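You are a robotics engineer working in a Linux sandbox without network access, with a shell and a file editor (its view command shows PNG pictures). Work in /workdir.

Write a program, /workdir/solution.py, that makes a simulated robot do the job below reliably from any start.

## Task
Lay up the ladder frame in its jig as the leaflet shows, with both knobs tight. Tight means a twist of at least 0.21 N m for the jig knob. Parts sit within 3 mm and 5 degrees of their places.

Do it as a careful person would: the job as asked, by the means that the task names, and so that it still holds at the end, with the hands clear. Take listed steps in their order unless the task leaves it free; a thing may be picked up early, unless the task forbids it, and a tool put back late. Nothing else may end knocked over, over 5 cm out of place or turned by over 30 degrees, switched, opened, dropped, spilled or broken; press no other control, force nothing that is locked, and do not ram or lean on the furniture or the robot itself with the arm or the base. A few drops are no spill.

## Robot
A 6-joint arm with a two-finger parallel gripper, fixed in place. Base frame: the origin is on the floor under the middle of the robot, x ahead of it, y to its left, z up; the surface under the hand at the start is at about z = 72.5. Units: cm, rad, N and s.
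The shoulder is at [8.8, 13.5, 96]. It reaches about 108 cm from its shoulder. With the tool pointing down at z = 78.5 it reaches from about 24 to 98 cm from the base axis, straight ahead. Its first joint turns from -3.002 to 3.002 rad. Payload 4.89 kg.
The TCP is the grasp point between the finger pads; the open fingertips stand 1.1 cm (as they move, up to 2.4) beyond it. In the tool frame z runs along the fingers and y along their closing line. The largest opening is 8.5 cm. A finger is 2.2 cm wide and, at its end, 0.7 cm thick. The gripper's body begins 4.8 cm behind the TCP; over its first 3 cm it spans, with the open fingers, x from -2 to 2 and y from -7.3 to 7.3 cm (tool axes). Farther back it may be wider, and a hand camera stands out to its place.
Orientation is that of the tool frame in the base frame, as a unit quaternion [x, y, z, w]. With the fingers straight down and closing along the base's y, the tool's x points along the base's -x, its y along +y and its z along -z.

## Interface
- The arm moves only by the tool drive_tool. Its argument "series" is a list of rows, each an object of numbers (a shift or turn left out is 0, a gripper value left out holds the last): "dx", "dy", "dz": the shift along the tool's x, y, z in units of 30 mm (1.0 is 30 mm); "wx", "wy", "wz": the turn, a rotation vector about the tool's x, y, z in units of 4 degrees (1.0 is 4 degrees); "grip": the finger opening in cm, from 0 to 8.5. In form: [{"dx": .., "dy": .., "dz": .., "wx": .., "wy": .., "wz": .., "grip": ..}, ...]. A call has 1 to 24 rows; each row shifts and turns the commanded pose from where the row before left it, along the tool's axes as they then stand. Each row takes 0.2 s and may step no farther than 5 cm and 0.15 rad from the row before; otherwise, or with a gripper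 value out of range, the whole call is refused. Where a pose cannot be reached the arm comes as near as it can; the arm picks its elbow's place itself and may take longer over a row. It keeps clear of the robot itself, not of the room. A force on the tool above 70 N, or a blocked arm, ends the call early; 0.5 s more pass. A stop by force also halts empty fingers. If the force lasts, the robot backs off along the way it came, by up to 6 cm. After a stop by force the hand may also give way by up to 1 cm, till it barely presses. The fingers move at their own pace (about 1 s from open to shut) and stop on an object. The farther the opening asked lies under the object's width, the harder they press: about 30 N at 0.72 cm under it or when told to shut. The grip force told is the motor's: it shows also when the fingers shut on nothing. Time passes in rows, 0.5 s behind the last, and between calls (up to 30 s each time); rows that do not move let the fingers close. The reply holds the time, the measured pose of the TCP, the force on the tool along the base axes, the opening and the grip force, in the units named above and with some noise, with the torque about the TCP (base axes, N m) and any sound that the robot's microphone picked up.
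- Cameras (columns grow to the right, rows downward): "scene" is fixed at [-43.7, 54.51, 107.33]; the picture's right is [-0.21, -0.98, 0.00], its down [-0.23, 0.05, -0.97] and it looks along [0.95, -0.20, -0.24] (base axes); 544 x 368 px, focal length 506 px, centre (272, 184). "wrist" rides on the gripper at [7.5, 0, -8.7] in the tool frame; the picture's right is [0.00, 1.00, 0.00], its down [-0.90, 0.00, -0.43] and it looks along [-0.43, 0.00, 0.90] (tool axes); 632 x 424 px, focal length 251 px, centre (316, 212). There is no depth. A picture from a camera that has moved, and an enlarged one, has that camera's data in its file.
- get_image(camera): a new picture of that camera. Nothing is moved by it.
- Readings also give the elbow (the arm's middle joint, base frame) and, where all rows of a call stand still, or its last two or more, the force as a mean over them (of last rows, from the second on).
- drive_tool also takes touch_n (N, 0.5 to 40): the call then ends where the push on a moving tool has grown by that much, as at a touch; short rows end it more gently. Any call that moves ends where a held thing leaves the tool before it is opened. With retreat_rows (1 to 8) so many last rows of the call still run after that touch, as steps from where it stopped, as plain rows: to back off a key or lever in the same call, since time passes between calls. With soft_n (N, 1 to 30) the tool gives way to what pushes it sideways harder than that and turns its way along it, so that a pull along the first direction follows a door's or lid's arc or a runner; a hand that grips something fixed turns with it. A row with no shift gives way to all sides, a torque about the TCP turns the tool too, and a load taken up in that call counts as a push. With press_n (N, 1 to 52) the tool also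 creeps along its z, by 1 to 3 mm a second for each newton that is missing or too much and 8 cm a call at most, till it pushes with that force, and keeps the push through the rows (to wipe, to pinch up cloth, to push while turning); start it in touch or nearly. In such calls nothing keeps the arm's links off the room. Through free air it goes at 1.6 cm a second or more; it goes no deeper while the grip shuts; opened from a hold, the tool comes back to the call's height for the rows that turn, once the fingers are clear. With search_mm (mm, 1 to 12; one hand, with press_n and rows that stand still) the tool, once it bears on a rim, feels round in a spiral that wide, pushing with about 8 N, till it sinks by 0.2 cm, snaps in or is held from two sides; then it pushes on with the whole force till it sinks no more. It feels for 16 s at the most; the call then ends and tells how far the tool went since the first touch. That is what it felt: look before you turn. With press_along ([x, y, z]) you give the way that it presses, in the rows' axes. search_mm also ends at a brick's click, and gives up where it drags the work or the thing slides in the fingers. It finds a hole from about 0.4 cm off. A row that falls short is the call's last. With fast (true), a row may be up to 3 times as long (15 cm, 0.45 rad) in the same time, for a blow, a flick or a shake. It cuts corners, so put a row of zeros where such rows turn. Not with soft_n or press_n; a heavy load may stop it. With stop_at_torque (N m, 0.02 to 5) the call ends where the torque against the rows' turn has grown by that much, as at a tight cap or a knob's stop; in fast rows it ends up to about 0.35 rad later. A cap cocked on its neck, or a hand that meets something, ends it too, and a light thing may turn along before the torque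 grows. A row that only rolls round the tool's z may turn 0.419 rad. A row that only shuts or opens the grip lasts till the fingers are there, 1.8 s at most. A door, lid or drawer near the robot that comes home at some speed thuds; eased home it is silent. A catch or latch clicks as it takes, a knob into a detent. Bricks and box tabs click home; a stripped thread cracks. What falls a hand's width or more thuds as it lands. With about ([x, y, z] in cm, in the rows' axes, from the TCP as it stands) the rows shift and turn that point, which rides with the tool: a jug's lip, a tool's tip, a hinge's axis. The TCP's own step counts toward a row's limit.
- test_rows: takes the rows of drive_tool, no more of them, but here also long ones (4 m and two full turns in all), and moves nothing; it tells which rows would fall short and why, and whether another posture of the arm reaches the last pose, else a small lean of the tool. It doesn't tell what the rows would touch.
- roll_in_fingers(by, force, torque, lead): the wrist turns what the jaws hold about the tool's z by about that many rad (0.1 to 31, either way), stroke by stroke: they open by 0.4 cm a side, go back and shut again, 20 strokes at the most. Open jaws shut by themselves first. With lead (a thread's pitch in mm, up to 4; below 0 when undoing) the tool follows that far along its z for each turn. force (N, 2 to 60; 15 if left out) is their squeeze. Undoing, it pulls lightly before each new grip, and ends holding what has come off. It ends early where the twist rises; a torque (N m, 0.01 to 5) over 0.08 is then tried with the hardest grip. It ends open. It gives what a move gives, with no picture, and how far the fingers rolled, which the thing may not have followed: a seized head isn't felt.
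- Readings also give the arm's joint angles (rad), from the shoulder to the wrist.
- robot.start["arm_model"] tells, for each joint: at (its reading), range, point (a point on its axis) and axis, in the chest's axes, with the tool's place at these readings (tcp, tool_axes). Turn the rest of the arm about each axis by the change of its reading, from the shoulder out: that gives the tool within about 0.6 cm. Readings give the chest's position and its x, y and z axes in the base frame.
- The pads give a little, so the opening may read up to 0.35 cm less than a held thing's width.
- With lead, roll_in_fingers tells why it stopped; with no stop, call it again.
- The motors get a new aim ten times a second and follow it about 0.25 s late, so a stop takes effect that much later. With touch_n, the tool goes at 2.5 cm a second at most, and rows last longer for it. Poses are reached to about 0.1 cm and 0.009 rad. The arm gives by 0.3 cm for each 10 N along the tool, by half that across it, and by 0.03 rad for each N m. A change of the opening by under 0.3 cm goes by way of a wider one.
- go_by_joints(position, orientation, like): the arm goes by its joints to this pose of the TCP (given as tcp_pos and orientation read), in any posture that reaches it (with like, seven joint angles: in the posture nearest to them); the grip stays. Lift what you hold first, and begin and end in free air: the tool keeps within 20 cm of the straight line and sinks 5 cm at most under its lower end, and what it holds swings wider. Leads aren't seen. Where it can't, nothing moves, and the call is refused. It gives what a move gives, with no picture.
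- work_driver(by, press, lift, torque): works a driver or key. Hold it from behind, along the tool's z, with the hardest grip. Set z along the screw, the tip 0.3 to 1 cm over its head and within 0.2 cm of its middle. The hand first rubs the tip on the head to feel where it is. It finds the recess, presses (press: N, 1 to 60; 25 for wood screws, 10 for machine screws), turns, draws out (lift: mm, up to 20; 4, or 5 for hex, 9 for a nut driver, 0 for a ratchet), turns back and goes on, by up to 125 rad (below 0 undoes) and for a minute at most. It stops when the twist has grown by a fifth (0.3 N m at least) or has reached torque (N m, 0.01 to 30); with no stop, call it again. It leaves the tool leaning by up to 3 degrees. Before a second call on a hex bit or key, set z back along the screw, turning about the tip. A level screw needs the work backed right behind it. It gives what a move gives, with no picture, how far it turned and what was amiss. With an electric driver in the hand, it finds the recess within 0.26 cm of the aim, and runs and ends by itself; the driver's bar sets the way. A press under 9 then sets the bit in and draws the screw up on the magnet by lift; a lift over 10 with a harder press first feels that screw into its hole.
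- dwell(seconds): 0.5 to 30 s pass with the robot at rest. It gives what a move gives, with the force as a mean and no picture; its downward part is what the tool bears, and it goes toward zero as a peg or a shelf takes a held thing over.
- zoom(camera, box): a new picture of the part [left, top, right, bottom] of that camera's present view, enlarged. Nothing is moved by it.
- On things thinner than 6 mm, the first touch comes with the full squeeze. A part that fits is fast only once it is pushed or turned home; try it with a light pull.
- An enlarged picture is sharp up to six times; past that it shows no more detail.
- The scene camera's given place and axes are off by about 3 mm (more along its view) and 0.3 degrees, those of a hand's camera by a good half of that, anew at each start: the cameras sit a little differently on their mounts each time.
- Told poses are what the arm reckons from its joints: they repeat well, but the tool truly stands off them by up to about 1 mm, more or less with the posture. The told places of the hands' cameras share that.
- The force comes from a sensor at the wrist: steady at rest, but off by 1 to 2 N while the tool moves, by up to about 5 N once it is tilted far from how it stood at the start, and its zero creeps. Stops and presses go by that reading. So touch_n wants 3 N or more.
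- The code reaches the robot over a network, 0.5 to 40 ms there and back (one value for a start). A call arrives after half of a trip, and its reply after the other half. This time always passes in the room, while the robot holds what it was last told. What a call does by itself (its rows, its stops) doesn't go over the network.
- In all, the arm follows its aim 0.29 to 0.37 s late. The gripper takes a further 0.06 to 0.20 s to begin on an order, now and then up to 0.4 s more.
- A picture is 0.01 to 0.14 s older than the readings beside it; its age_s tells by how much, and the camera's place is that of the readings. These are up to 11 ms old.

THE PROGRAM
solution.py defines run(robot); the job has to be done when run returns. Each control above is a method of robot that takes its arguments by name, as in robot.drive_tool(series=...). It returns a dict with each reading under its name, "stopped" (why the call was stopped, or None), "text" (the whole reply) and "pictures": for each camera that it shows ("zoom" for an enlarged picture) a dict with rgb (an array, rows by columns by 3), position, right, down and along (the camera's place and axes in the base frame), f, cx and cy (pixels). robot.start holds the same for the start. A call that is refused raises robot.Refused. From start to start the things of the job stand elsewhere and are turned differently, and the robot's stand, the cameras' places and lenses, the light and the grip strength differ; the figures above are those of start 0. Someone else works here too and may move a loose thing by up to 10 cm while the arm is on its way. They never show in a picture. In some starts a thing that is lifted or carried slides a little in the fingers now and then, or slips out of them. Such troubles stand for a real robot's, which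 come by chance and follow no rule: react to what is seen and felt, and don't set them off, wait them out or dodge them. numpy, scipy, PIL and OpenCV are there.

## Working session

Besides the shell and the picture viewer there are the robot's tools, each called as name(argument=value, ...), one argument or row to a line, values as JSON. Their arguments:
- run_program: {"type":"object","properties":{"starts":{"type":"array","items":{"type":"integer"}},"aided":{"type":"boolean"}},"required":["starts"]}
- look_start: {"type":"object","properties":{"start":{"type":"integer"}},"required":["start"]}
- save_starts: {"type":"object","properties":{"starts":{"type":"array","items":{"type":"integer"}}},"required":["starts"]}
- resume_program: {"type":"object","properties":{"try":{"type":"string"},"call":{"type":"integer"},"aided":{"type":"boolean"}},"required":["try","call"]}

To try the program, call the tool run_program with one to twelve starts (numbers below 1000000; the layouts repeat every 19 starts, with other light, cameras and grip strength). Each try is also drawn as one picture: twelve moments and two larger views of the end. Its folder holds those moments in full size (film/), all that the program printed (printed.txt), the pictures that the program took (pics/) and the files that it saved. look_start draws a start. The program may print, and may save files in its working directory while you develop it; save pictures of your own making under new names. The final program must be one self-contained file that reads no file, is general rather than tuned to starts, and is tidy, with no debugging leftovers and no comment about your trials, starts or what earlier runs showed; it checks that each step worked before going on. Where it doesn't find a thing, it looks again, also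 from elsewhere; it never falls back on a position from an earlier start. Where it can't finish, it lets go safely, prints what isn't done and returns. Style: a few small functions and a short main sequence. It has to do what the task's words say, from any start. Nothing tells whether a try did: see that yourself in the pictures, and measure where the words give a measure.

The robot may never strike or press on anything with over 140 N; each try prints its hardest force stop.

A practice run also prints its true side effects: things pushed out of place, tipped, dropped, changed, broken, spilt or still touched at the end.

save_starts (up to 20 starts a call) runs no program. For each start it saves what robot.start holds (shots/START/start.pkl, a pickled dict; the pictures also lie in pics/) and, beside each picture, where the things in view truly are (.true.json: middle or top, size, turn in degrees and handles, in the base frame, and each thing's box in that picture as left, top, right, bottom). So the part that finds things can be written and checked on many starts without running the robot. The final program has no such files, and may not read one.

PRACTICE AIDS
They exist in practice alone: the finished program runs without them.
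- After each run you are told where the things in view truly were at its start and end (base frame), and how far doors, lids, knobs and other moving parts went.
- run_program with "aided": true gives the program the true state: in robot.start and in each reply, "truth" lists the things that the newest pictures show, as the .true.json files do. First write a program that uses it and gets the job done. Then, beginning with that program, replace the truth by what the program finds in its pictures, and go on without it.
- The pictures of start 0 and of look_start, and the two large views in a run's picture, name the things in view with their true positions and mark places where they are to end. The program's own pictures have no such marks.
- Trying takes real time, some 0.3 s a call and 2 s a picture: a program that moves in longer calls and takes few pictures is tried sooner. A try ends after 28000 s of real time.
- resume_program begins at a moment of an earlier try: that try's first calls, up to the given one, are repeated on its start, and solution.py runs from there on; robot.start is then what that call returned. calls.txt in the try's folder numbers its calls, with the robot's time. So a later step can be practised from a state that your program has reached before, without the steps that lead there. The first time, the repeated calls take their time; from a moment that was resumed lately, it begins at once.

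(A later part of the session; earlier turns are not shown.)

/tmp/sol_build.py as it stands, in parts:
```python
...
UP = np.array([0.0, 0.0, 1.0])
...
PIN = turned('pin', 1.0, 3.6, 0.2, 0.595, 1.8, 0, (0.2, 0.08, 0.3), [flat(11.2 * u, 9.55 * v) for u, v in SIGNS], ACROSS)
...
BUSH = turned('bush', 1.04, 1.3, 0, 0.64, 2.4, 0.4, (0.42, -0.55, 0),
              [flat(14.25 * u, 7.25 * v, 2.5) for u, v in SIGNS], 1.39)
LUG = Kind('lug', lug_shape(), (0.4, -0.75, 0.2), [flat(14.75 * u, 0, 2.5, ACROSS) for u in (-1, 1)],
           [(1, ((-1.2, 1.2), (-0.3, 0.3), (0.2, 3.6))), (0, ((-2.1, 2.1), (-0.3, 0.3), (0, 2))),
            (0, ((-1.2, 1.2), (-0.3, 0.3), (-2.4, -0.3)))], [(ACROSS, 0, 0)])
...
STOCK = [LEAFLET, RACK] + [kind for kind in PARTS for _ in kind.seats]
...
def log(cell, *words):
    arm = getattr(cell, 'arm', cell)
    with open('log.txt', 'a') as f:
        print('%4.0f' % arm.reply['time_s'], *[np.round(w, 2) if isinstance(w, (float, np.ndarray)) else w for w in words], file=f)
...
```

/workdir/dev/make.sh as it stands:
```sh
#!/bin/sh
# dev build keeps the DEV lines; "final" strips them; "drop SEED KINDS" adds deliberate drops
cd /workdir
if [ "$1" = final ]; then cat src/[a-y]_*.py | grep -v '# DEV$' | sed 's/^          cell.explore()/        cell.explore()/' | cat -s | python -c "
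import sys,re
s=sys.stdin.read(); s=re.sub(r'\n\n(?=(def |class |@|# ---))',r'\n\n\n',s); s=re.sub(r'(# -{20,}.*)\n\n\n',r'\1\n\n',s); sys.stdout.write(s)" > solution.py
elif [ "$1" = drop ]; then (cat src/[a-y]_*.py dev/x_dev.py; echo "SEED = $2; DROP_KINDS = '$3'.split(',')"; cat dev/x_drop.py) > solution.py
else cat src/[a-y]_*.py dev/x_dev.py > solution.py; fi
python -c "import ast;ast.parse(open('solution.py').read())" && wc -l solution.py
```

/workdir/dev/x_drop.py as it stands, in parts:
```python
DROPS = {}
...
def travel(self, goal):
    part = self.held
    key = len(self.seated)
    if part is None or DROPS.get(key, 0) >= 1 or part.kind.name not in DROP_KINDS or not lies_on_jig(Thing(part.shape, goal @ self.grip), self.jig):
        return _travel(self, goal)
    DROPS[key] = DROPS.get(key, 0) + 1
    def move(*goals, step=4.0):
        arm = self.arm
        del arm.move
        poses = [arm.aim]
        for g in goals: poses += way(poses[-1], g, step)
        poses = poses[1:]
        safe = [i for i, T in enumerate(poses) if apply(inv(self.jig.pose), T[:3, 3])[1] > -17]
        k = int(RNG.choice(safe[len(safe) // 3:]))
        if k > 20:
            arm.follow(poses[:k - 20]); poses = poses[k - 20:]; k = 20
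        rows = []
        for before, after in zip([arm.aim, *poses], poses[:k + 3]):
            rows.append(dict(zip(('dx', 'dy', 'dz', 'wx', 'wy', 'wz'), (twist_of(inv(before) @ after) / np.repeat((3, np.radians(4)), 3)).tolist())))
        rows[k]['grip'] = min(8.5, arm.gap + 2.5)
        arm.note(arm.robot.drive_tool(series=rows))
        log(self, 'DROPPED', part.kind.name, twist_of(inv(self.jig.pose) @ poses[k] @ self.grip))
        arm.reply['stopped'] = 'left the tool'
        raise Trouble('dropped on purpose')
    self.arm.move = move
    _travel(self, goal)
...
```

run_program(
  starts=[1,2,3,5],
)

```text
start 1: the program ran to its end; ended at 1073 s after 521 calls; force stops 0; side effects: none; picture: runs/017_start1/film.png
truly, at the start (base frame, cm): jig pin middle [82.7, 13.5, 75.2], turned -9.0 degrees; flanged bush middle [76.7, 37.1, 74.3], turned 23.0 degrees; jig pin middle [46.9, 16.9, 76.4], turned -4.0 degrees; flanged bush middle [52.7, 17.5, 74.3], turned -62.0 degrees; jig pin middle [45.4, 12.6, 75.2], turned 75.0 degrees; flanged bush middle [74.4, 17.2, 74.3], turned 133.0 degrees; jig pin middle [61.3, 0.9, 75.2], turned -34.0 degrees; flanged bush middle [89.2, 28.4, 74.3], turned 19.0 degrees; side rail middle [29.7, 55.9, 73.7], turned 45.0 degrees; slotted end tube middle [9.8, 63.3, 73.7], turned 34.0 degrees; lifting lug middle [71.1, 24.4, 76.2], turned -45.0 degrees; bridge clamp middle [28.5, 36.3, 73.1], turned -39.0 degrees; side rail middle [27.8, 63.6, 73.7], turned 52.0 degrees; slotted end tube middle [25.2, 84.3, 73.7], turned -129.0 degrees; lifting lug middle [74.2, 27.6, 76.2], turned -45.0 degrees; bridge clamp middle [42.4, 21.6, 73.1], turned -44.0 degrees
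truly, at the end (base frame, cm): jig pin middle [62.4, 39.5, 77.0], turned 19.0 degrees; flanged bush middle [42.7, 55.8, 78.1], turned 38.0 degrees; jig pin middle [46.6, 55.3, 77.0], turned -50.0 degrees; flanged bush middle [62.9, 35.8, 78.1], turned 82.0 degrees; jig pin middle [48.9, 26.0, 77.0], turned 79.0 degrees; flanged bush middle [32.6, 45.7, 78.1], turned -123.0 degrees; jig pin middle [33.0, 41.8, 77.0], turned 29.0 degrees; flanged bush middle [52.7, 25.5, 78.1], turned 42.0 degrees; side rail middle [42.6, 35.6, 77.3], turned -45.0 degrees; slotted end tube middle [37.3, 51.1, 77.3], turned 45.0 degrees; lifting lug middle [58.1, 30.2, 79.3], turned 45.0 degrees; bridge clamp middle [42.5, 45.9, 79.2], turned 45.0 degrees; side rail middle [52.8, 45.8, 77.3], turned -45.0 degrees; slotted end tube middle [58.1, 30.2, 77.3], turned -135.0 degrees; lifting lug middle [37.2, 51.1, 79.3], turned 45.0 degrees; bridge clamp middle [53.1, 35.4, 79.2], turned 45.0 degrees
The frame is laid up and clamped.
sim time 1073.1

start 2: the program ran to its end; ended at 1034 s after 508 calls; force stops 0; side effects: none; picture: runs/017_start2/film.png
truly, at the start (base frame, cm): jig pin middle [83.9, 3.5, 75.2], turned 119.0 degrees; flanged bush middle [81.8, 38.9, 74.3], turned -51.0 degrees; jig pin middle [60.5, 8.3, 75.2], turned -22.0 degrees; flanged bush middle [73.7, -0.3, 74.3], turned -49.0 degrees; jig pin middle [60.3, 16.8, 75.2], turned -55.0 degrees; flanged bush middle [91.6, 29.8, 74.3], turned 59.0 degrees; jig pin middle [70.1, 24.7, 75.2], turned 70.0 degrees; flanged bush middle [79.9, -3.9, 74.3], turned 35.0 degrees; side rail middle [35.0, 53.7, 73.7], turned 40.0 degrees; slotted end tube middle [26.3, 65.3, 73.7], turned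 38.0 degrees; lifting lug middle [78.1, 24.4, 76.2], turned -45.0 degrees; bridge clamp middle [11.4, 66.3, 73.1], turned 54.0 degrees; side rail middle [32.4, 61.6, 73.7], turned 43.0 degrees; slotted end tube middle [36.8, 79.8, 73.7], turned 71.0 degrees; lifting lug middle [81.3, 27.6, 76.2], turned -45.0 degrees; bridge clamp middle [47.7, 22.5, 73.1], turned -58.0 degrees
truly, at the end (base frame, cm): jig pin middle [53.6, 55.3, 77.0], turned 165.0 degrees; flanged bush middle [49.9, 55.9, 78.1], turned -38.0 degrees; jig pin middle [40.1, 41.8, 77.0], turned 10.0 degrees; flanged bush middle [70.0, 35.7, 78.1], turned 27.0 degrees; jig pin middle [55.9, 26.0, 77.0], turned -51.0 degrees; flanged bush middle [59.8, 25.5, 78.1], turned 59.0 degrees; jig pin middle [69.5, 39.5, 77.0], turned 79.0 degrees; flanged bush middle [39.5, 45.5, 78.1], turned 109.0 degrees; side rail middle [49.7, 35.5, 77.3], turned -45.0 degrees; slotted end tube middle [44.3, 51.0, 77.3], turned 45.0 degrees; lifting lug middle [65.3, 30.2, 79.3], turned 45.0 degrees; bridge clamp middle [60.0, 35.5, 79.2], turned 45.0 degrees; side rail middle [59.9, 45.8, 77.3], turned -45.0 degrees; slotted end tube middle [65.2, 30.2, 77.3], turned 45.0 degrees; lifting lug middle [44.3, 51.0, 79.3], turned 45.0 degrees; bridge clamp middle [49.6, 45.9, 79.2], turned 45.0 degrees
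The frame is laid up and clamped.
sim time 1033.9

start 3: the program ran to its end; ended at 1149 s after 564 calls; force stops 0; side effects: none; picture: runs/017_start3/film.png
truly, at the start (base frame, cm): jig pin middle [39.0, 27.4, 75.2], turned 77.0 degrees; flanged bush middle [84.2, 43.0, 74.3], turned -98.0 degrees; jig pin middle [54.2, 16.4, 76.4], turned -30.0 degrees; flanged bush middle [93.0, 14.7, 74.3], turned 91.0 degrees; jig pin middle [71.9, 18.4, 75.2], turned 123.0 degrees; flanged bush middle [80.3, 39.1, 74.3], turned -88.0 degrees; jig pin middle [93.3, 3.5, 75.2], turned 104.0 degrees; flanged bush middle [79.4, 28.3, 74.3], turned 47.0 degrees; side rail middle [40.3, 52.3, 73.7], turned 45.0 degrees; slotted end tube middle [18.3, 63.2, 73.7], turned 44.0 degrees; lifting lug middle [85.2, 23.4, 76.2], turned -44.0 degrees; bridge clamp middle [39.9, 34.8, 73.1], turned -51.0 degrees; side rail middle [37.4, 57.6, 73.7], turned 40.0 degrees; slotted end tube middle [37.0, 83.0, 73.7], turned -38.0 degrees; lifting lug middle [88.4, 26.6, 76.2], turned -44.0 degrees; bridge clamp middle [54.0, 17.2, 73.1], turned -57.0 degrees
truly, at the end (base frame, cm): jig pin middle [57.2, 51.8, 77.0], turned 91.0 degrees; flanged bush middle [73.7, 32.2, 78.1], turned -53.0 degrees; jig pin middle [59.5, 22.4, 77.0], turned -11.0 degrees; flanged bush middle [53.4, 52.2, 78.1], turned 122.0 degrees; jig pin middle [73.0, 35.9, 77.0], turned 126.0 degrees; flanged bush middle [43.0, 42.1, 78.1], turned -52.0 degrees; jig pin middle [43.6, 38.3, 77.0], turned 140.0 degrees; flanged bush middle [63.1, 21.9, 78.1], turned 107.0 degrees; side rail middle [53.1, 32.0, 77.3], turned -45.0 degrees; slotted end tube middle [68.8, 26.6, 77.3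], turned 45.0 degrees; lifting lug middle [48.0, 47.6, 79.3], turned 45.0 degrees; bridge clamp middle [63.5, 31.8, 79.2], turned -135.0 degrees; side rail middle [63.5, 42.2, 77.3], turned -45.0 degrees; slotted end tube middle [48.0, 47.6, 77.3], turned -135.0 degrees; lifting lug middle [68.8, 26.6, 79.3], turned 45.0 degrees; bridge clamp middle [53.2, 42.4, 79.2], turned 45.0 degrees
Trying again: the fingers met something by the clamp.
The frame is laid up and clamped.
sim time 1149.0

start 5: the program ran to its end; ended at 1148 s after 570 calls; force stops 0; side effects: none; picture: runs/017_start5/film.png
truly, at the start (base frame, cm): jig pin middle [75.1, 5.2, 75.2], turned -179.0 degrees; flanged bush middle [77.8, 38.3, 74.3], turned 154.0 degrees; jig pin middle [87.5, 0.3, 75.2], turned 159.0 degrees; flanged bush middle [66.3, -0.9, 74.3], turned 22.0 degrees; jig pin middle [72.2, 44.2, 75.2], turned 148.0 degrees; flanged bush middle [102.6, 21.7, 74.3], turned 151.0 degrees; jig pin middle [62.4, 8.8, 75.2], turned -94.0 degrees; flanged bush middle [66.1, 16.1, 74.3], turned 49.0 degrees; side rail middle [44.2, 54.5, 73.7], turned 46.0 degrees; slotted end tube middle [20.4, 56.2, 73.7], turned -31.0 degrees; lifting lug middle [81.7, 20.9, 76.2], turned -45.0 degrees; bridge clamp middle [40.1, 33.4, 73.1], turned -38.0 degrees; side rail middle [40.5, 58.5, 73.7], turned 46.0 degrees; slotted end tube middle [29.7, 71.5, 73.7], turned 109.0 degrees; lifting lug middle [84.9, 24.0, 76.2], turned -45.0 degrees; bridge clamp middle [53.4, 19.3, 73.1], turned -40.0 degrees
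truly, at the end (base frame, cm): jig pin middle [73.0, 36.0, 77.0], turned -163.0 degrees; flanged bush middle [53.4, 52.3, 78.1], turned 68.0 degrees; jig pin middle [43.6, 38.3, 77.0], turned -158.0 degrees; flanged bush middle [43.2, 42.1, 78.1], turned 96.0 degrees; jig pin middle [59.5, 22.5, 77.0], turned 139.0 degrees; flanged bush middle [73.5, 32.1, 78.1], turned -158.0 degrees; jig pin middle [57.2, 51.8, 77.0], turned -51.0 degrees; flanged bush middle [63.3, 21.9, 78.1], turned 108.0 degrees; side rail middle [53.2, 32.0, 77.3], turned -45.0 degrees; slotted end tube middle [47.9, 47.5, 77.3], turned -135.0 degrees; lifting lug middle [48.0, 47.5, 79.3], turned 45.0 degrees; bridge clamp middle [63.5, 31.8, 79.2], turned -135.0 degrees; side rail middle [63.5, 42.2, 77.3], turned -45.0 degrees; slotted end tube middle [68.8, 26.7, 77.3], turned 45.0 degrees; lifting lug middle [68.7, 26.7, 79.3], turned 45.0 degrees; bridge clamp middle [53.1, 42.3, 79.2], turned 45.0 degrees
Trying again: the part slipped out of the fingers.
Trying again: the fingers met something by the rail.
The frame is laid up and clamped.
sim time 1147.9
```

View /workdir/runs/017_start5/film.png

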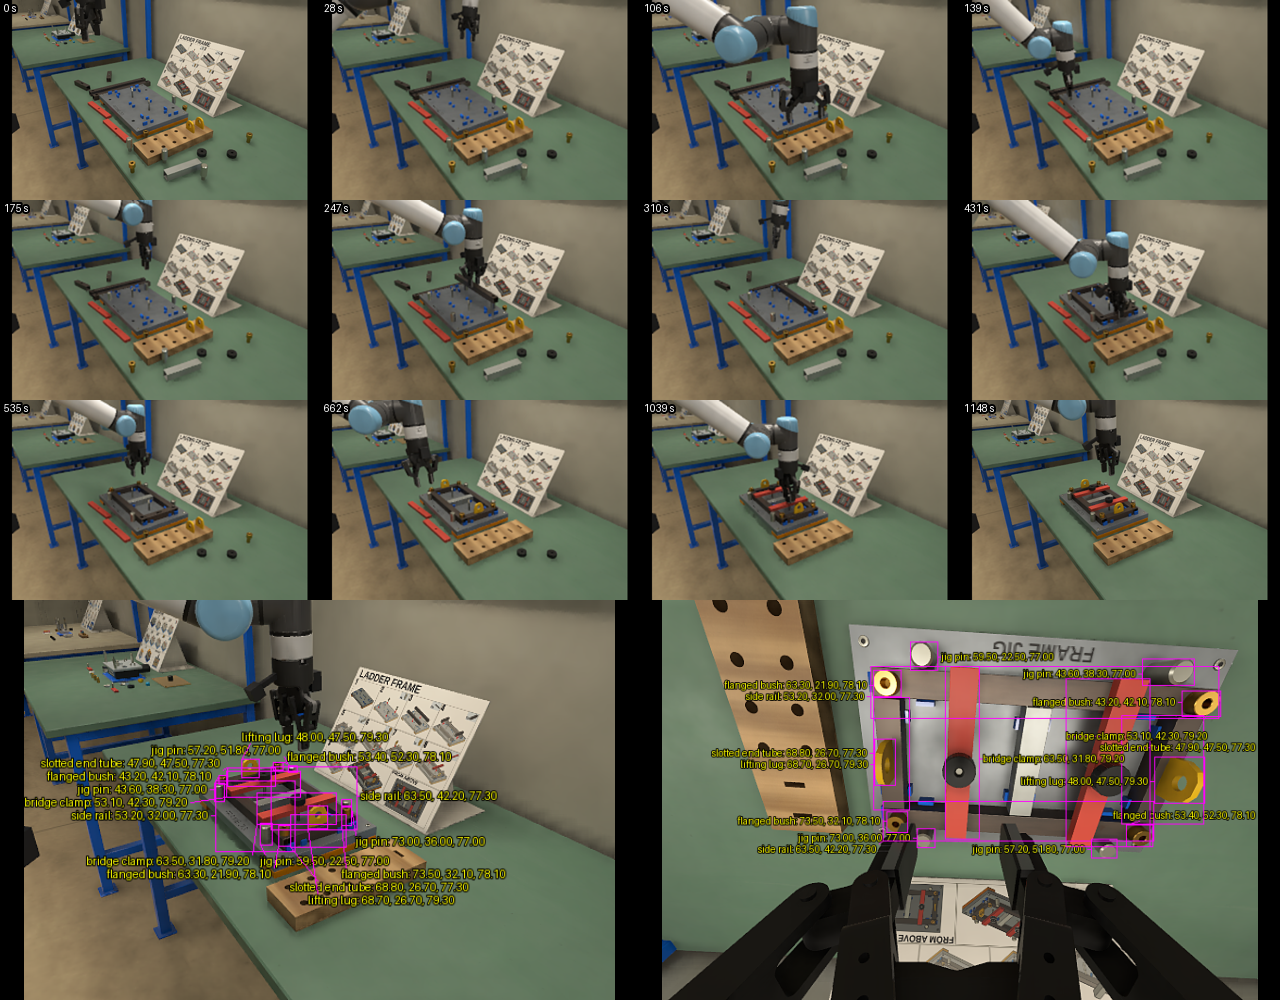

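```bash
cd /workdir && cat /tmp/plan.txt | cut -c1-330; grep -B6 -A14 TROUBLE runs/017_start5/log.txt | cut -c1-220; grep -B4 -A10 TROUBLE runs/017_start3/log.txt | cut -c1-220
```

```text
/tmp/t9.py:4: RuntimeWarning: invalid value encountered in arccos
  T=x.pose@g.tool; tilt=np.arccos(-T[2,2]); k=x.kind; tip=S.apply(g.tool,(0,0,S.fingertip(g.width)))
0 20s  |pi 0.1z1.9 0.1z1.9 0.0z1.9 0.1z1.9 |ra 0.3z1.4 0.3z1.4 |en 0.1z0.6 0.2z0.6 |cr 0.2z0.6 |bu 0.2z0.3 0.2z0.3 0.6t0.3z0.6 [bush 2.9Lx0.4z-0.6->[-27. -12.]] 1.3t0.5Lx0.3z1.4 |lu 0.1z2.0 0.1z2.0 |cl 2.2t0.3x1.9z1.0 2.3t0.2s2.0x1.6nz0.4 |kn 0.2z0.3 [knob 0.2t0.2z-0.0->[-27.  12.]] 0.2z0.2
1 3s  |pi 0.1z1.9 0.1z1.9 0.0z1.9 0.1z1.9 |ra 0.3z1.4 0.3z1.4 |en 0.1z0.6 0.1z0.6 |cr 0.1z0.6 |bu 0.2z0.3 0.3z0.3 0.2z0.3 0.2z0.3 |lu 0.1z2.0 0.1z2.0 |cl 0.3z0.2 0.3z0.2 |kn 0.2z0.3 0.2z0.3
2 4s  |pi 0.1z1.9 0.1z1.9 0.1z1.9 0.1z1.9 |ra 0.3z1.4 0.3z1.4 |en 0.1z0.6 0.1z0.6 |cr 0.1z0.6 |bu 0.2z0.3 0.2z0.3 0.4t0.2z0.4 0.3z0.3 |lu 0.1z2.0 0.1z2.0 |cl 0.6z0.6 0.2z0.2 |kn 0.2z0.3 0.2z0.3
3 14s  |pi 0.1z1.9 0.1z1.9 0.1z1.9 0.0z1.9 |ra 0.3z1.4 0.3z1.4 |en 0.2z0.6 0.1z0.6 |cr 0.1z0.6 |bu 0.2z0.3 0.2z0.3 0.2z0.3 0.3z0.3 |lu 0.1z2.0 0.1z2.0 |cl 0.3z0.2 [clamp 3.0x8.4z0.2->[-30.  -6.]] 0.2z0.2 |kn 0.2z0.3 [knob 0.7t0.6z0.4->[-27.   0.]] 0.1z0.2
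4 36s  |pi 0.1z1.9 0.1z1.9 0.0z1.9 [pin 3.2Lx1.3z0.1->[-48.  -3.]] 1.4t0.6Lz1.3 |ra 0.3z1.4 0.3z1.4 |en 0.1z0.6 0.2z0.6 |cr 0.1z0.6 |bu 0.2z0.3 0.8z0.3 0.2z0.3 0.2z0.3 |lu 0.1z2.0 0.1z2.0 |cl 0.3z0.2 0.9z0.6 |kn 0.2z0.3 0.2z0.3
5 10s  |pi 0.1z1.9 0.1z1.9 0.1z1.9 0.1z1.9 |ra 0.4z1.4 0.8nz1.4 |en 0.1z0.6 0.2z0.6 |cr 0.1z0.6 |bu 0.4z0.3 0.2z0.3 0.2z0.3 0.9t0.5z0.7 |lu 0.1z2.0 0.1z2.0 |cl 0.8t0.2z0.4 2.1t0.3x1.8nz0.5 |kn 0.1z0.3 [knob 0.2t0.2z-0.0->[-27.   0.]] 0.1z0.2
6 44s  |pi 0.1z1.9 0.1z1.9 0.1z1.9 0.1z1.9 |ra 0.3z1.4 0.3z1.4 |en 0.1z0.6 0.1z0.6 |cr 0.1z0.6 |bu 1.0z0.2 0.2z0.3 0.2z0.3 0.3z0.3 |lu 0.1z2.0 0.1z2.0 |cl 0.7z0.6 [clamp 2.5s1.2x6.0nz0.2->[-30.  -6.]] 0.2z0.2 |kn 0.2z0.3 0.2z0.3
7 23s  |pi 0.1z1.9 0.1z1.9 0.1z1.9 0.1z1.9 |ra 0.3z1.4 0.3z1.4 |en 0.2z0.6 0.2z0.6 |cr 0.1z0.6 |bu 0.2z0.3 0.5z0.3 0.2z0.3 0.3z0.3 |lu 0.1z2.0 0.1z2.0 |cl 0.7z0.6 2.4t0.3x0.4nz1.0 |kn 0.1z0.3 [knob 0.4t0.3z0.1->[-27.   0.]] 0.1z0.2
8 36s  |pi 0.1z1.9 0.1z1.9 0.0z1.9 [pin 4.3Lw5.4z0.9->[-39. -12.]] 1.4t0.6Lz1.3 |ra 0.3z1.4 0.3z1.4 |en 0.3t0.2z0.8 0.2z1.0 |cr 0.2z0.6 |bu 1.1t0.1z0.4 0.3z0.3 0.2z0.3 0.3z0.3 |lu 0.1z2.0 0.1z2.0 |cl 0.3z0.2 0.3z0.2 |kn 0.5t0.1z0.4 [knob 0.6t0.4z0.3->[-27.  -6.]] 0.2z0.2
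9 8s  |pi 0.1z1.9 0.1z1.9 0.1z1.9 0.1z1.9 |ra 0.3z1.4 0.4z1.4 |en 0.1z0.6 0.2z0.6 |cr 0.3t0.2z1.2 |bu 0.2z0.3 0.2z0.3 0.2z0.3 [clamp 0.7x1.5z0.2->[-36.  -6.]] 1.5t0.5Ls0.6x0.3z1.4 |lu 0.1z2.0 0.1z2.0 |cl 0.7z0.6 0.3z0.2 |kn 0.2z0.3 0.2z0.3
10 13s  |pi 0.1z1.9 0.1z1.9 0.1z1.9 0.1z1.9 |ra 0.3z1.4 0.3z1.4 |en 0.1z0.6 0.2z0.6 |cr 0.1z0.6 |bu 0.2z0.3 0.2z0.3 0.2z0.3 0.3z0.3 |lu 0.1z2.0 0.1z2.0 |cl 0.9z0.6 [clamp 2.4x8.4z0.3->[-30.  -6.]] 0.2z0.2 |kn 0.2z0.3 [knob 0.4t0.3z0.1->[-27.   0.]] 0.2z0.2
11 4s  |pi 0.1z1.9 0.1z1.9 0.1z1.9 0.1z1.9 |ra 0.3z1.4 0.3z1.4 |en 0.1z0.6 0.3t0.2z0.8 |cr 0.1z0.6 |bu 0.2z0.3 0.2z0.3 0.2z0.3 0.3z0.3 |lu 0.1z2.0 0.1z2.0 |cl 0.7x1.4z0.2 0.3z0.2 |kn 0.2z0.3 0.2z0.3
12 4s  |pi 0.1z1.9 0.1z1.9 0.1z2.3 0.3t0.3z1.8 |ra 0.3z1.4 0.3z1.4 |en 0.1z0.6 0.1z0.6 |cr 0.1z0.6 |bu 0.2z0.3 0.2z0.3 0.2z0.3 0.5t0.1z0.4 |lu 0.1z2.0 0.1z2.0 |cl 0.9z0.6 0.7z0.6 |kn 0.2z0.3 0.2z0.3
13 9s  |pi 0.1z1.9 0.1z1.9 0.1z1.9 0.2t0.1z1.6 |ra 0.3z1.4 0.3z1.4 |en 0.3t0.2z0.8 0.2z0.6 |cr 0.2z0.6 |bu 0.4t0.2z0.4 0.2z0.3 0.4t0.2z0.4 0.9t0.5z0.7 |lu 0.1z2.0 0.3t0.2z2.2 |cl 0.9z0.6 0.7z0.6 |kn 0.1z0.3 [knob 0.6t0.4z0.3->[-27.  -6.]] 0.1z0.2
14 7s  |pi 0.1z1.9 0.1z1.9 0.1z1.9 0.1z1.9 |ra 0.3z1.4 0.3z1.4 |en 0.1z0.6 0.2z0.6 |cr 0.1z0.6 |bu 0.2z0.3 0.2z0.3 0.2z0.3 0.3z0.3 |lu 0.1z2.0 0.1z2.0 |cl 0.3z0.2 0.3s2.0z0.2 |kn 0.1z0.3 [knob 0.2t0.1z-0.0->[ 39. -12.]] 0.1z0.2
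15 5s  |pi 0.1z1.9 0.1z1.9 0.1z1.9 0.1z1.9 |ra 0.4z1.4 0.7z1.4 |en 0.1z0.6 0.2z0.6 |cr 0.1z0.6 |bu 0.2z0.3 0.2z0.3 0.2z0.3 1.8t0.5Lz0.6 |lu 0.1z2.0 0.1z2.0 |cl 0.3z0.2 0.9z0.6 |kn 0.2z0.3 0.2z0.3
16 15s  |pi 0.1z1.9 0.1z1.9 0.1z1.9 0.1z1.9 |ra 0.3z1.4 0.5z1.4 |en 0.1z0.6 0.2z0.6 |cr 0.3z0.6 |bu 0.2z0.3 0.2z0.3 0.2z0.3 1.1t0.1z0.4 |lu 0.1z2.0 0.1z2.0 |cl 0.7z0.6 0.7z0.2 |kn 0.1z0.3 [knob 0.2t0.1z-0.0->[-27.   0.]] 0.1z0.2
17 8s  |pi 0.1z1.9 0.1z1.9 0.1z1.9 0.3t0.2z1.2 |ra 0.3z1.4 0.3z1.4 |en 0.1z0.6 0.1z0.6 |cr 0.1z0.6 |bu 0.2z0.3 0.4t0.2z0.4 0.6t0.3z0.6 1.7t0.9z1.1 |lu 0.1z2.0 0.1z2.0 |cl 1.5nz0.6 0.7z0.6 |kn 0.2z0.3 0.2z0.3
18 7s  |pi 0.1z1.9 0.0z1.9 0.1z1.9 0.1z1.9 |ra 0.3z1.4 0.3z1.4 |en 0.1z0.6 0.1z0.6 |cr 0.1z0.6 |bu 0.2z0.3 0.2z0.3 0.2z0.3 1.1t0.6z0.9 |lu 0.1z2.0 0.1z2.0 |cl 0.7z0.6 0.3z0.2 |kn 0.2z0.3 [knob 0.6t0.5z0.3->[-27.   0.]] 0.1z0.2
 248 in hand 0.94 0.94 [ 0.04 -0.05  0.02 -0.   -0.   -0.  ] 2.48 [-0.3, 0.3, -4.4] [-0.04, -0.03, 0.01]
 248 host 0.9 [-0.04 -0.01 -0.01]
 252 down [0.02 0.06 0.02] [-0.3, 0.1, -2.7] [-0.1, -0.13, 0.01]
 260 PLACED rail 0.91 0.48 [-0.04  0.03  0.14 -0.    0.01  0.  ]
 265 seen rail 0.91 [ 0.02 -0.02 -0.   -0.   -0.   -0.  ] grasp 0.77 2.5 [-22.3    2.25   0.26  -2.24   2.2    0.  ]
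 273 grip 2.48 43.2 [-0.   -0.   -0.02  0.   -0.    0.  ] [0.3, 0.7, 0.5] [-0.17, 0.16, -0.01]
 276 TROUBLE the part slipped out of the fingers 0.0 [45.42 51.38 85.45]  | stopped in row 7: the held thing left the tool; the commanded pose is now the measured one
 285 match rail 0.93 [-22.22   2.19  -3.6    0.     0.     1.6 ]
 296 seen rail 0.91 [ 0.01 -0.03 -0.   -0.    0.   -0.  ] grasp 0.84 2.5 [-22.22   2.19   0.26   2.25  -2.19  -0.  ]
 302 touch [ 0.05  0.01 -1.01 -0.    0.    0.  ]
 302 TROUBLE the fingers met something by the rail 3.12 [44.17 54.28 77.32]  | stopped in row 12: the force on the tool changed by as much as was asked; the commanded pose now lies on the row's line, as far along as the 
 312 match rail 0.9 [-24.    11.49  -3.59   0.     0.     1.62]
 323 seen rail 0.91 [-0.02 -0.04 -0.   -0.    0.   -0.  ] grasp 0.28 2.5 [-24.    11.49   0.26   2.27  -2.17  -0.  ]
 331 grip 2.48 43.2 [-0.04  0.03  0.04  0.   -0.   -0.  ] [-0.8, -0.1, 0.6] [0.01, 0.05, 0.0]
 339 in hand 0.87 0.87 [ 0.03  0.    0.01  0.   -0.   -0.  ] 2.48 [-0.1, 0.2, -4.3] [-0.02, -0.03, 0.01]
 339 host 0.83 [ 0.    0.02 -0.01]
 340 in hand 0.91 0.91 [ 0.05 -0.05  0.02 -0.   -0.    0.  ] 2.48 [-0.4, 0.3, -4.3] [-0.03, -0.05, 0.01]
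 340 host 0.84 [-0.01  0.02  0.03]
 345 down [-0.1   0.04  0.84] [-2.0, 1.1, -4.8] [0.02, -0.06, -0.02]
 363 searched [-0.21  0.1   0.26] [-1.8, -0.6, 5.1] 
 370 PLACED rail 0.9 0.78 [-0.08 -0.07  0.21 -0.    0.02 -0.  ]
 376 PLACED rail 0.92 0.4 [-0.06 -0.1  -0.03 -0.02 -0.   -0.  ]
 380 seen end tube 0.85 [-0.04  0.02 -0.    0.    0.    0.  ] grasp 0.13 2.5 [-40.31 -13.37  -0.54   3.12   0.37   0.  ]
 387 grip 2.48 42.6 [ 0.03 -0.01  0.05 -0.    0.    0.  ] [-0.4, 0.5, 0.6] [-0.03, -0.03, 0.01]
 393 in hand 0.89 0.89 [-0.03 -0.06 -0.01 -0.    0.    0.  ] 2.48 [-0.5, 0.1, -1.2] [0.0, -0.06, 0.0]
 646 down [ 0.01 -0.01  0.1 ] [0.1, 0.6, 0.3] [-0.04, -0.05, 0.02]
 652 PLACED clamp 0.91 0.37 [ 0.08 -0.01 -0.07 -0.   -0.    0.  ]
 662 seen clamp 0.96 [-0.01 -0.01  0.   -0.   -0.   -0.  ] grasp 3.0 2.5 [-20.35 -13.68  -0.97  -3.14   0.17   0.  ]
 668 touch [-0.02 -0.02 -0.86 -0.    0.    0.  ]
 668 TROUBLE the fingers met something by the clamp 3.89 [34.31 41.94 75.94]  | stopped in row 12: the force on the tool changed by as much as was asked; the commanded pose now lies on the row's line, as far along as the
 677 match clamp 0.94 [-18.47 -14.95  -3.6    0.    -0.     3.02]
 688 seen clamp 0.95 [ 0.01  0.03  0.   -0.    0.   -0.  ] grasp 2.03 2.5 [-20.67 -14.69  -0.76   3.08  -0.18   0.47]
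 695 grip 2.49 30.6 [ 0.02  0.04  0.02 -0.    0.01 -0.  ] [-0.2, -0.3, 0.3] [0.0, -0.03, 0.0]
 702 in hand 0.92 0.92 [-0.06  0.05 -0.03  0.   -0.    0.  ] 2.49 [-0.2, 1.1, -1.3] [-0.13, -0.08, 0.07]
 702 host 0.83 [-0.01  0.01  0.  ]
 704 in hand 0.9 0.9 [ 0.02  0.   -0.    0.   -0.   -0.  ] 2.49 [0.7, 0.0, -2.2] [0.0, 0.07, -0.01]
 704 host 0.84 [-0.01  0.    0.01]
 708 down [-0.05 -0.05 -0.01] [-1.0, 0.2, 2.0] [-0.05, 0.01, -0.01]
 714 PLACED clamp 0.9 0.4 [-0.1  -0.01 -0.07 -0.   -0.01  0.  ]
 718 seen knob 0.89 [-0.03  0.01 -0.    0.    0.   -0.02] grasp 0.14 3.17 [40.09 -8.77 -0.59  0.85 -3.02  0.  ]
```

```bash
cd /workdir && cat >> dev/x_drop.py <<'EOF'
_install = install
def install(cell, kind, seat):
    try:
        _install(cell, kind, seat)
    except Trouble as trouble:
        log(cell, 'GAVE UP', trouble); print('GAVE UP', trouble)
        if kind not in (PIN, BUSH, LUG): raise
        STOCK.remove(kind)
        DROPS.clear()
EOF
sed -i 's/    key = len(self.seated)/    key = len(self.seated) + 100 * len(STOCK)/' dev/x_drop.py
sh dev/make.sh drop 11 "pin,rail,end tube,cross tube,bush,lug,clamp,knob"
```

```text
1423 solution.py
```

run_program(
  starts=[1,2,11],
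  aided=true,
)

```text
start 1: the program ran to its end; ended at 2958 s after 1603 calls; force stops 0; side effects: jig pin3 on the floor; picture: runs/018_start1/film.png
truly, at the start (base frame, cm): jig pin middle [82.7, 13.5, 75.2], turned -9.0 degrees; flanged bush middle [76.7, 37.1, 74.3], turned 23.0 degrees; jig pin middle [46.9, 16.9, 76.4], turned -4.0 degrees; flanged bush middle [52.7, 17.5, 74.3], turned -62.0 degrees; jig pin middle [45.4, 12.6, 75.2], turned 75.0 degrees; flanged bush middle [74.4, 17.2, 74.3], turned 133.0 degrees; jig pin middle [61.3, 0.9, 75.2], turned -34.0 degrees; flanged bush middle [89.2, 28.4, 74.3], turned 19.0 degrees; side rail middle [29.7, 55.9, 73.7], turned 45.0 degrees; slotted end tube middle [9.8, 63.3, 73.7], turned 34.0 degrees; lifting lug middle [71.1, 24.4, 76.2], turned -45.0 degrees; bridge clamp middle [28.5, 36.3, 73.1], turned -39.0 degrees; side rail middle [27.8, 63.6, 73.7], turned 52.0 degrees; slotted end tube middle [25.2, 84.3, 73.7], turned -129.0 degrees; lifting lug middle [74.2, 27.6, 76.2], turned -45.0 degrees; bridge clamp middle [42.4, 21.6, 73.1], turned -44.0 degrees
truly, at the end (base frame, cm): jig pin middle [46.6, 55.3, 77.0], turned 34.0 degrees; flanged bush middle [76.7, 37.1, 74.3], turned 23.0 degrees; jig pin middle [33.1, 41.8, 77.0], turned 132.0 degrees; flanged bush middle [52.7, 17.5, 74.3], turned -62.0 degrees; jig pin middle [48.9, 26.0, 77.0], turned -167.0 degrees; flanged bush middle [74.4, 17.2, 74.3], turned 133.0 degrees; flanged bush middle [89.2, 28.4, 74.3], turned 19.0 degrees; side rail middle [52.8, 45.8, 77.3], turned -45.0 degrees; slotted end tube middle [9.0, 66.3, 73.7], turned -87.0 degrees; lifting lug middle [71.1, 24.4, 76.2], turned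 -45.0 degrees; bridge clamp middle [28.5, 36.3, 73.1], turned -39.0 degrees; side rail middle [42.6, 35.5, 77.3], turned -45.0 degrees; slotted end tube middle [37.4, 51.1, 77.3], turned -135.0 degrees; lifting lug middle [74.2, 27.6, 76.2], turned -45.0 degrees; bridge clamp middle [42.4, 21.6, 73.1], turned -44.0 degrees; plain middle tube middle [74.2, 5.6, 73.7], turned 139.0 degrees
Trying again: dropped on purpose.
Trying again: the pin is not where it was.
Trying again: dropped on purpose.
Trying again: the pin does not go in.
Trying again: dropped on purpose.
Trying again: no part for the next seat can be taken.
Trying again: the pin is not where it was.
Trying again: no part for the next seat can be taken.
Trying again: the pin is not where it was.
Trying again: the pin is not where it was.
Trying again: the pin is not where it was.
Trying again: no part for the next seat can be taken.
Trying again: no part for the next seat can be taken.
Trying again: no part for the next seat can be taken.
Trying again: no part for the next seat can be taken.
Trying again: no part for the next seat can be taken.
Trying again: no part for the next seat can be taken.
Trying again: no part for the next seat can be taken.
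Trying again: no part for the next seat can be taken.
GAVE UP a pin could not be seated
Trying again: dropped on purpose.
Trying again: the rail does not sit right.
Trying again: the rail is not where it was.
Trying again: dropped on purpose.
Trying again: the rail is not where it was.
Trying again: dropped on purpose.
Trying again: the end tube is not where it was.
Trying again: the end tube is not where it was.
Trying again: the end tube is not where it was.
Trying again: the fingers did not get the end tube.
Trying again: the end tube is not where it was.
Trying again: the end tube is not where it was.
GAVE UP a end tube could not be seated
Stopped: a end tube could not be seated.
Not done: end tube, cross tube, bush, bush, bush, bush, lug, lug, clamp, clamp, knob, knob.
sim time 2958.5

start 2: the program ran to its end; ended at 1530 s after 693 calls; force stops 1, the hardest at 95 N; side effects: none; picture: runs/018_start2/film.png
truly, at the start (base frame, cm): jig pin middle [83.9, 3.5, 75.2], turned 119.0 degrees; flanged bush middle [81.8, 38.9, 74.3], turned -51.0 degrees; jig pin middle [60.5, 8.3, 75.2], turned -22.0 degrees; flanged bush middle [73.7, -0.3, 74.3], turned -49.0 degrees; jig pin middle [60.3, 16.8, 75.2], turned -55.0 degrees; flanged bush middle [91.6, 29.8, 74.3], turned 59.0 degrees; jig pin middle [70.1, 24.7, 75.2], turned 70.0 degrees; flanged bush middle [79.9, -3.9, 74.3], turned 35.0 degrees; side rail middle [35.0, 53.7, 73.7], turned 40.0 degrees; slotted end tube middle [26.3, 65.3, 73.7], turned 38.0 degrees; lifting lug middle [78.1, 24.4, 76.2], turned -45.0 degrees; bridge clamp middle [11.4, 66.3, 73.1], turned 54.0 degrees; side rail middle [32.4, 61.6, 73.7], turned 43.0 degrees; slotted end tube middle [36.8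, 79.8, 73.7], turned 71.0 degrees; lifting lug middle [81.3, 27.6, 76.2], turned -45.0 degrees; bridge clamp middle [47.7, 22.5, 73.1], turned -58.0 degrees
truly, at the end (base frame, cm): jig pin middle [40.1, 41.8, 77.0], turned 168.0 degrees; jig pin middle [56.0, 25.9, 77.0], turned -11.0 degrees; flanged bush middle [73.7, -0.3, 74.3], turned -49.0 degrees; jig pin middle [69.5, 39.5, 77.0], turned 70.0 degrees; flanged bush middle [91.6, 29.8, 74.3], turned 59.0 degrees; jig pin middle [53.7, 55.3, 77.0], turned 99.0 degrees; flanged bush middle [79.9, -3.9, 74.3], turned 35.0 degrees; side rail middle [60.0, 45.8, 77.3], turned -45.0 degrees; slotted end tube middle [26.0, 65.7, 73.7], turned 37.0 degrees; lifting lug middle [78.1, 24.4, 76.2], turned -45.0 degrees; bridge clamp middle [11.4, 66.3, 73.1], turned 54.0 degrees; side rail middle [28.8, 62.7, 73.7], turned 29.0 degrees; slotted end tube middle [36.8, 79.8, 73.7], turned 71.0 degrees; lifting lug middle [81.3, 27.6, 76.2], turned -45.0 degrees; bridge clamp middle [47.7, 22.5, 73.1], turned -58.0 degrees; plain middle tube middle [79.8, 10.5, 73.7], turned 11.0 degrees
Trying again: dropped on purpose.
Trying again: dropped on purpose.
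Trying again: dropped on purpose.
Trying again: the pin is not where it was.
Trying again: the fingers met something by the pin.
Trying again: the pin is not where it was.
Trying again: the pin is not where it was.
Trying again: the pin is not where it was.
Trying again: dropped on purpose.
Trying again: dropped on purpose.
Trying again: the rail is not where it was.
Trying again: the rail is not where it was.
Trying again: the rail is not where it was.
Trying again: the arm stopped: stopped in row 8: the force on the tool passed its limit at 95 N (the readings are from after the stop); the commanded pose is now the measured one.
Trying again: the rail is not where it was.
Trying again: dropped on purpose.
Trying again: the rail is not where it was.
GAVE UP a rail could not be seated
Stopped: a rail could not be seated.
Not done: rail, end tube, end tube, cross tube, bush, bush, bush, bush, lug, lug, clamp, clamp, knob, knob.
sim time 1530.0

start 11: the program ran to its end; ended at 1950 s after 996 calls; force stops 0; side effects: none; picture: runs/018_start11/film.png
truly, at the start (base frame, cm): jig pin middle [79.8, 17.7, 75.2], turned 63.0 degrees; flanged bush middle [45.5, 19.8, 74.3], turned 44.0 degrees; jig pin middle [48.2, 27.0, 75.2], turned 83.0 degrees; flanged bush middle [79.1, 39.6, 74.3], turned -68.0 degrees; jig pin middle [38.6, 29.3, 75.2], turned -95.0 degrees; flanged bush middle [67.4, 54.9, 74.3], turned -91.0 degrees; jig pin middle [58.5, 11.2, 75.2], turned -24.0 degrees; flanged bush middle [82.6, 33.4, 74.3], turned -79.0 degrees; side rail middle [22.6, 75.6, 73.7], turned -148.0 degrees; slotted end tube middle [22.3, 60.5, 73.7], turned 27.0 degrees; lifting lug middle [78.1, 24.4, 76.2], turned -45.0 degrees; bridge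 clamp middle [31.3, 43.3, 73.1], turned 141.0 degrees; side rail middle [42.0, 66.4, 73.7], turned -126.0 degrees; slotted end tube middle [47.7, 83.1, 73.7], turned -136.0 degrees; lifting lug middle [81.3, 27.6, 76.2], turned -45.0 degrees; bridge clamp middle [50.3, 20.6, 73.1], turned -45.0 degrees
truly, at the end (base frame, cm): jig pin middle [40.1, 41.8, 77.0], turned 91.0 degrees; flanged bush middle [45.5, 19.8, 74.3], turned 44.0 degrees; jig pin middle [53.7, 55.3, 77.0], turned 101.0 degrees; flanged bush middle [79.1, 39.6, 74.3], turned -68.0 degrees; jig pin middle [56.0, 26.0, 77.0], turned 161.0 degrees; flanged bush middle [67.4, 54.9, 74.3], turned -91.0 degrees; jig pin middle [69.5, 39.5, 77.0], turned -50.0 degrees; flanged bush middle [82.6, 33.4, 74.3], turned -79.0 degrees; side rail middle [60.0, 45.9, 77.3], turned 135.0 degrees; slotted end tube middle [22.3, 60.5, 73.7], turned 27.0 degrees; lifting lug middle [78.1, 24.4, 76.2], turned -45.0 degrees; bridge clamp middle [31.3, 43.3, 73.1], turned 141.0 degrees; side rail middle [102.1, 19.7, 73.7], turned 124.0 degrees; slotted end tube middle [47.7, 83.1, 73.7], turned -136.0 degrees; lifting lug middle [81.3, 27.6, 76.2], turned -45.0 degrees; bridge clamp middle [49.9, 20.1, 73.1], turned -41.0 degrees
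Trying again: dropped on purpose.
Trying again: dropped on purpose.
Trying again: the pin is not where it was.
Trying again: dropped on purpose.
Trying again: no part for the next seat can be taken.
Trying again: dropped on purpose.
Trying again: dropped on purpose.
Trying again: no part for the next seat can be taken.
Trying again: no part for the next seat can be taken.
Trying again: no part for the next seat can be taken.
Trying again: no part for the next seat can be taken.
Trying again: no part for the next seat can be taken.
Trying again: no part for the next seat can be taken.
Trying again: no part for the next seat can be taken.
Trying again: no part for the next seat can be taken.
Trying again: no part for the next seat can be taken.
Trying again: no part for the next seat can be taken.
Trying again: no part for the next seat can be taken.
Trying again: no part for the next seat can be taken.
GAVE UP a rail could not be seated
Stopped: a rail could not be seated.
Not done: rail, end tube, end tube, cross tube, bush, bush, bush, bush, lug, lug, clamp, clamp, knob, knob.
sim time 1950.2
```

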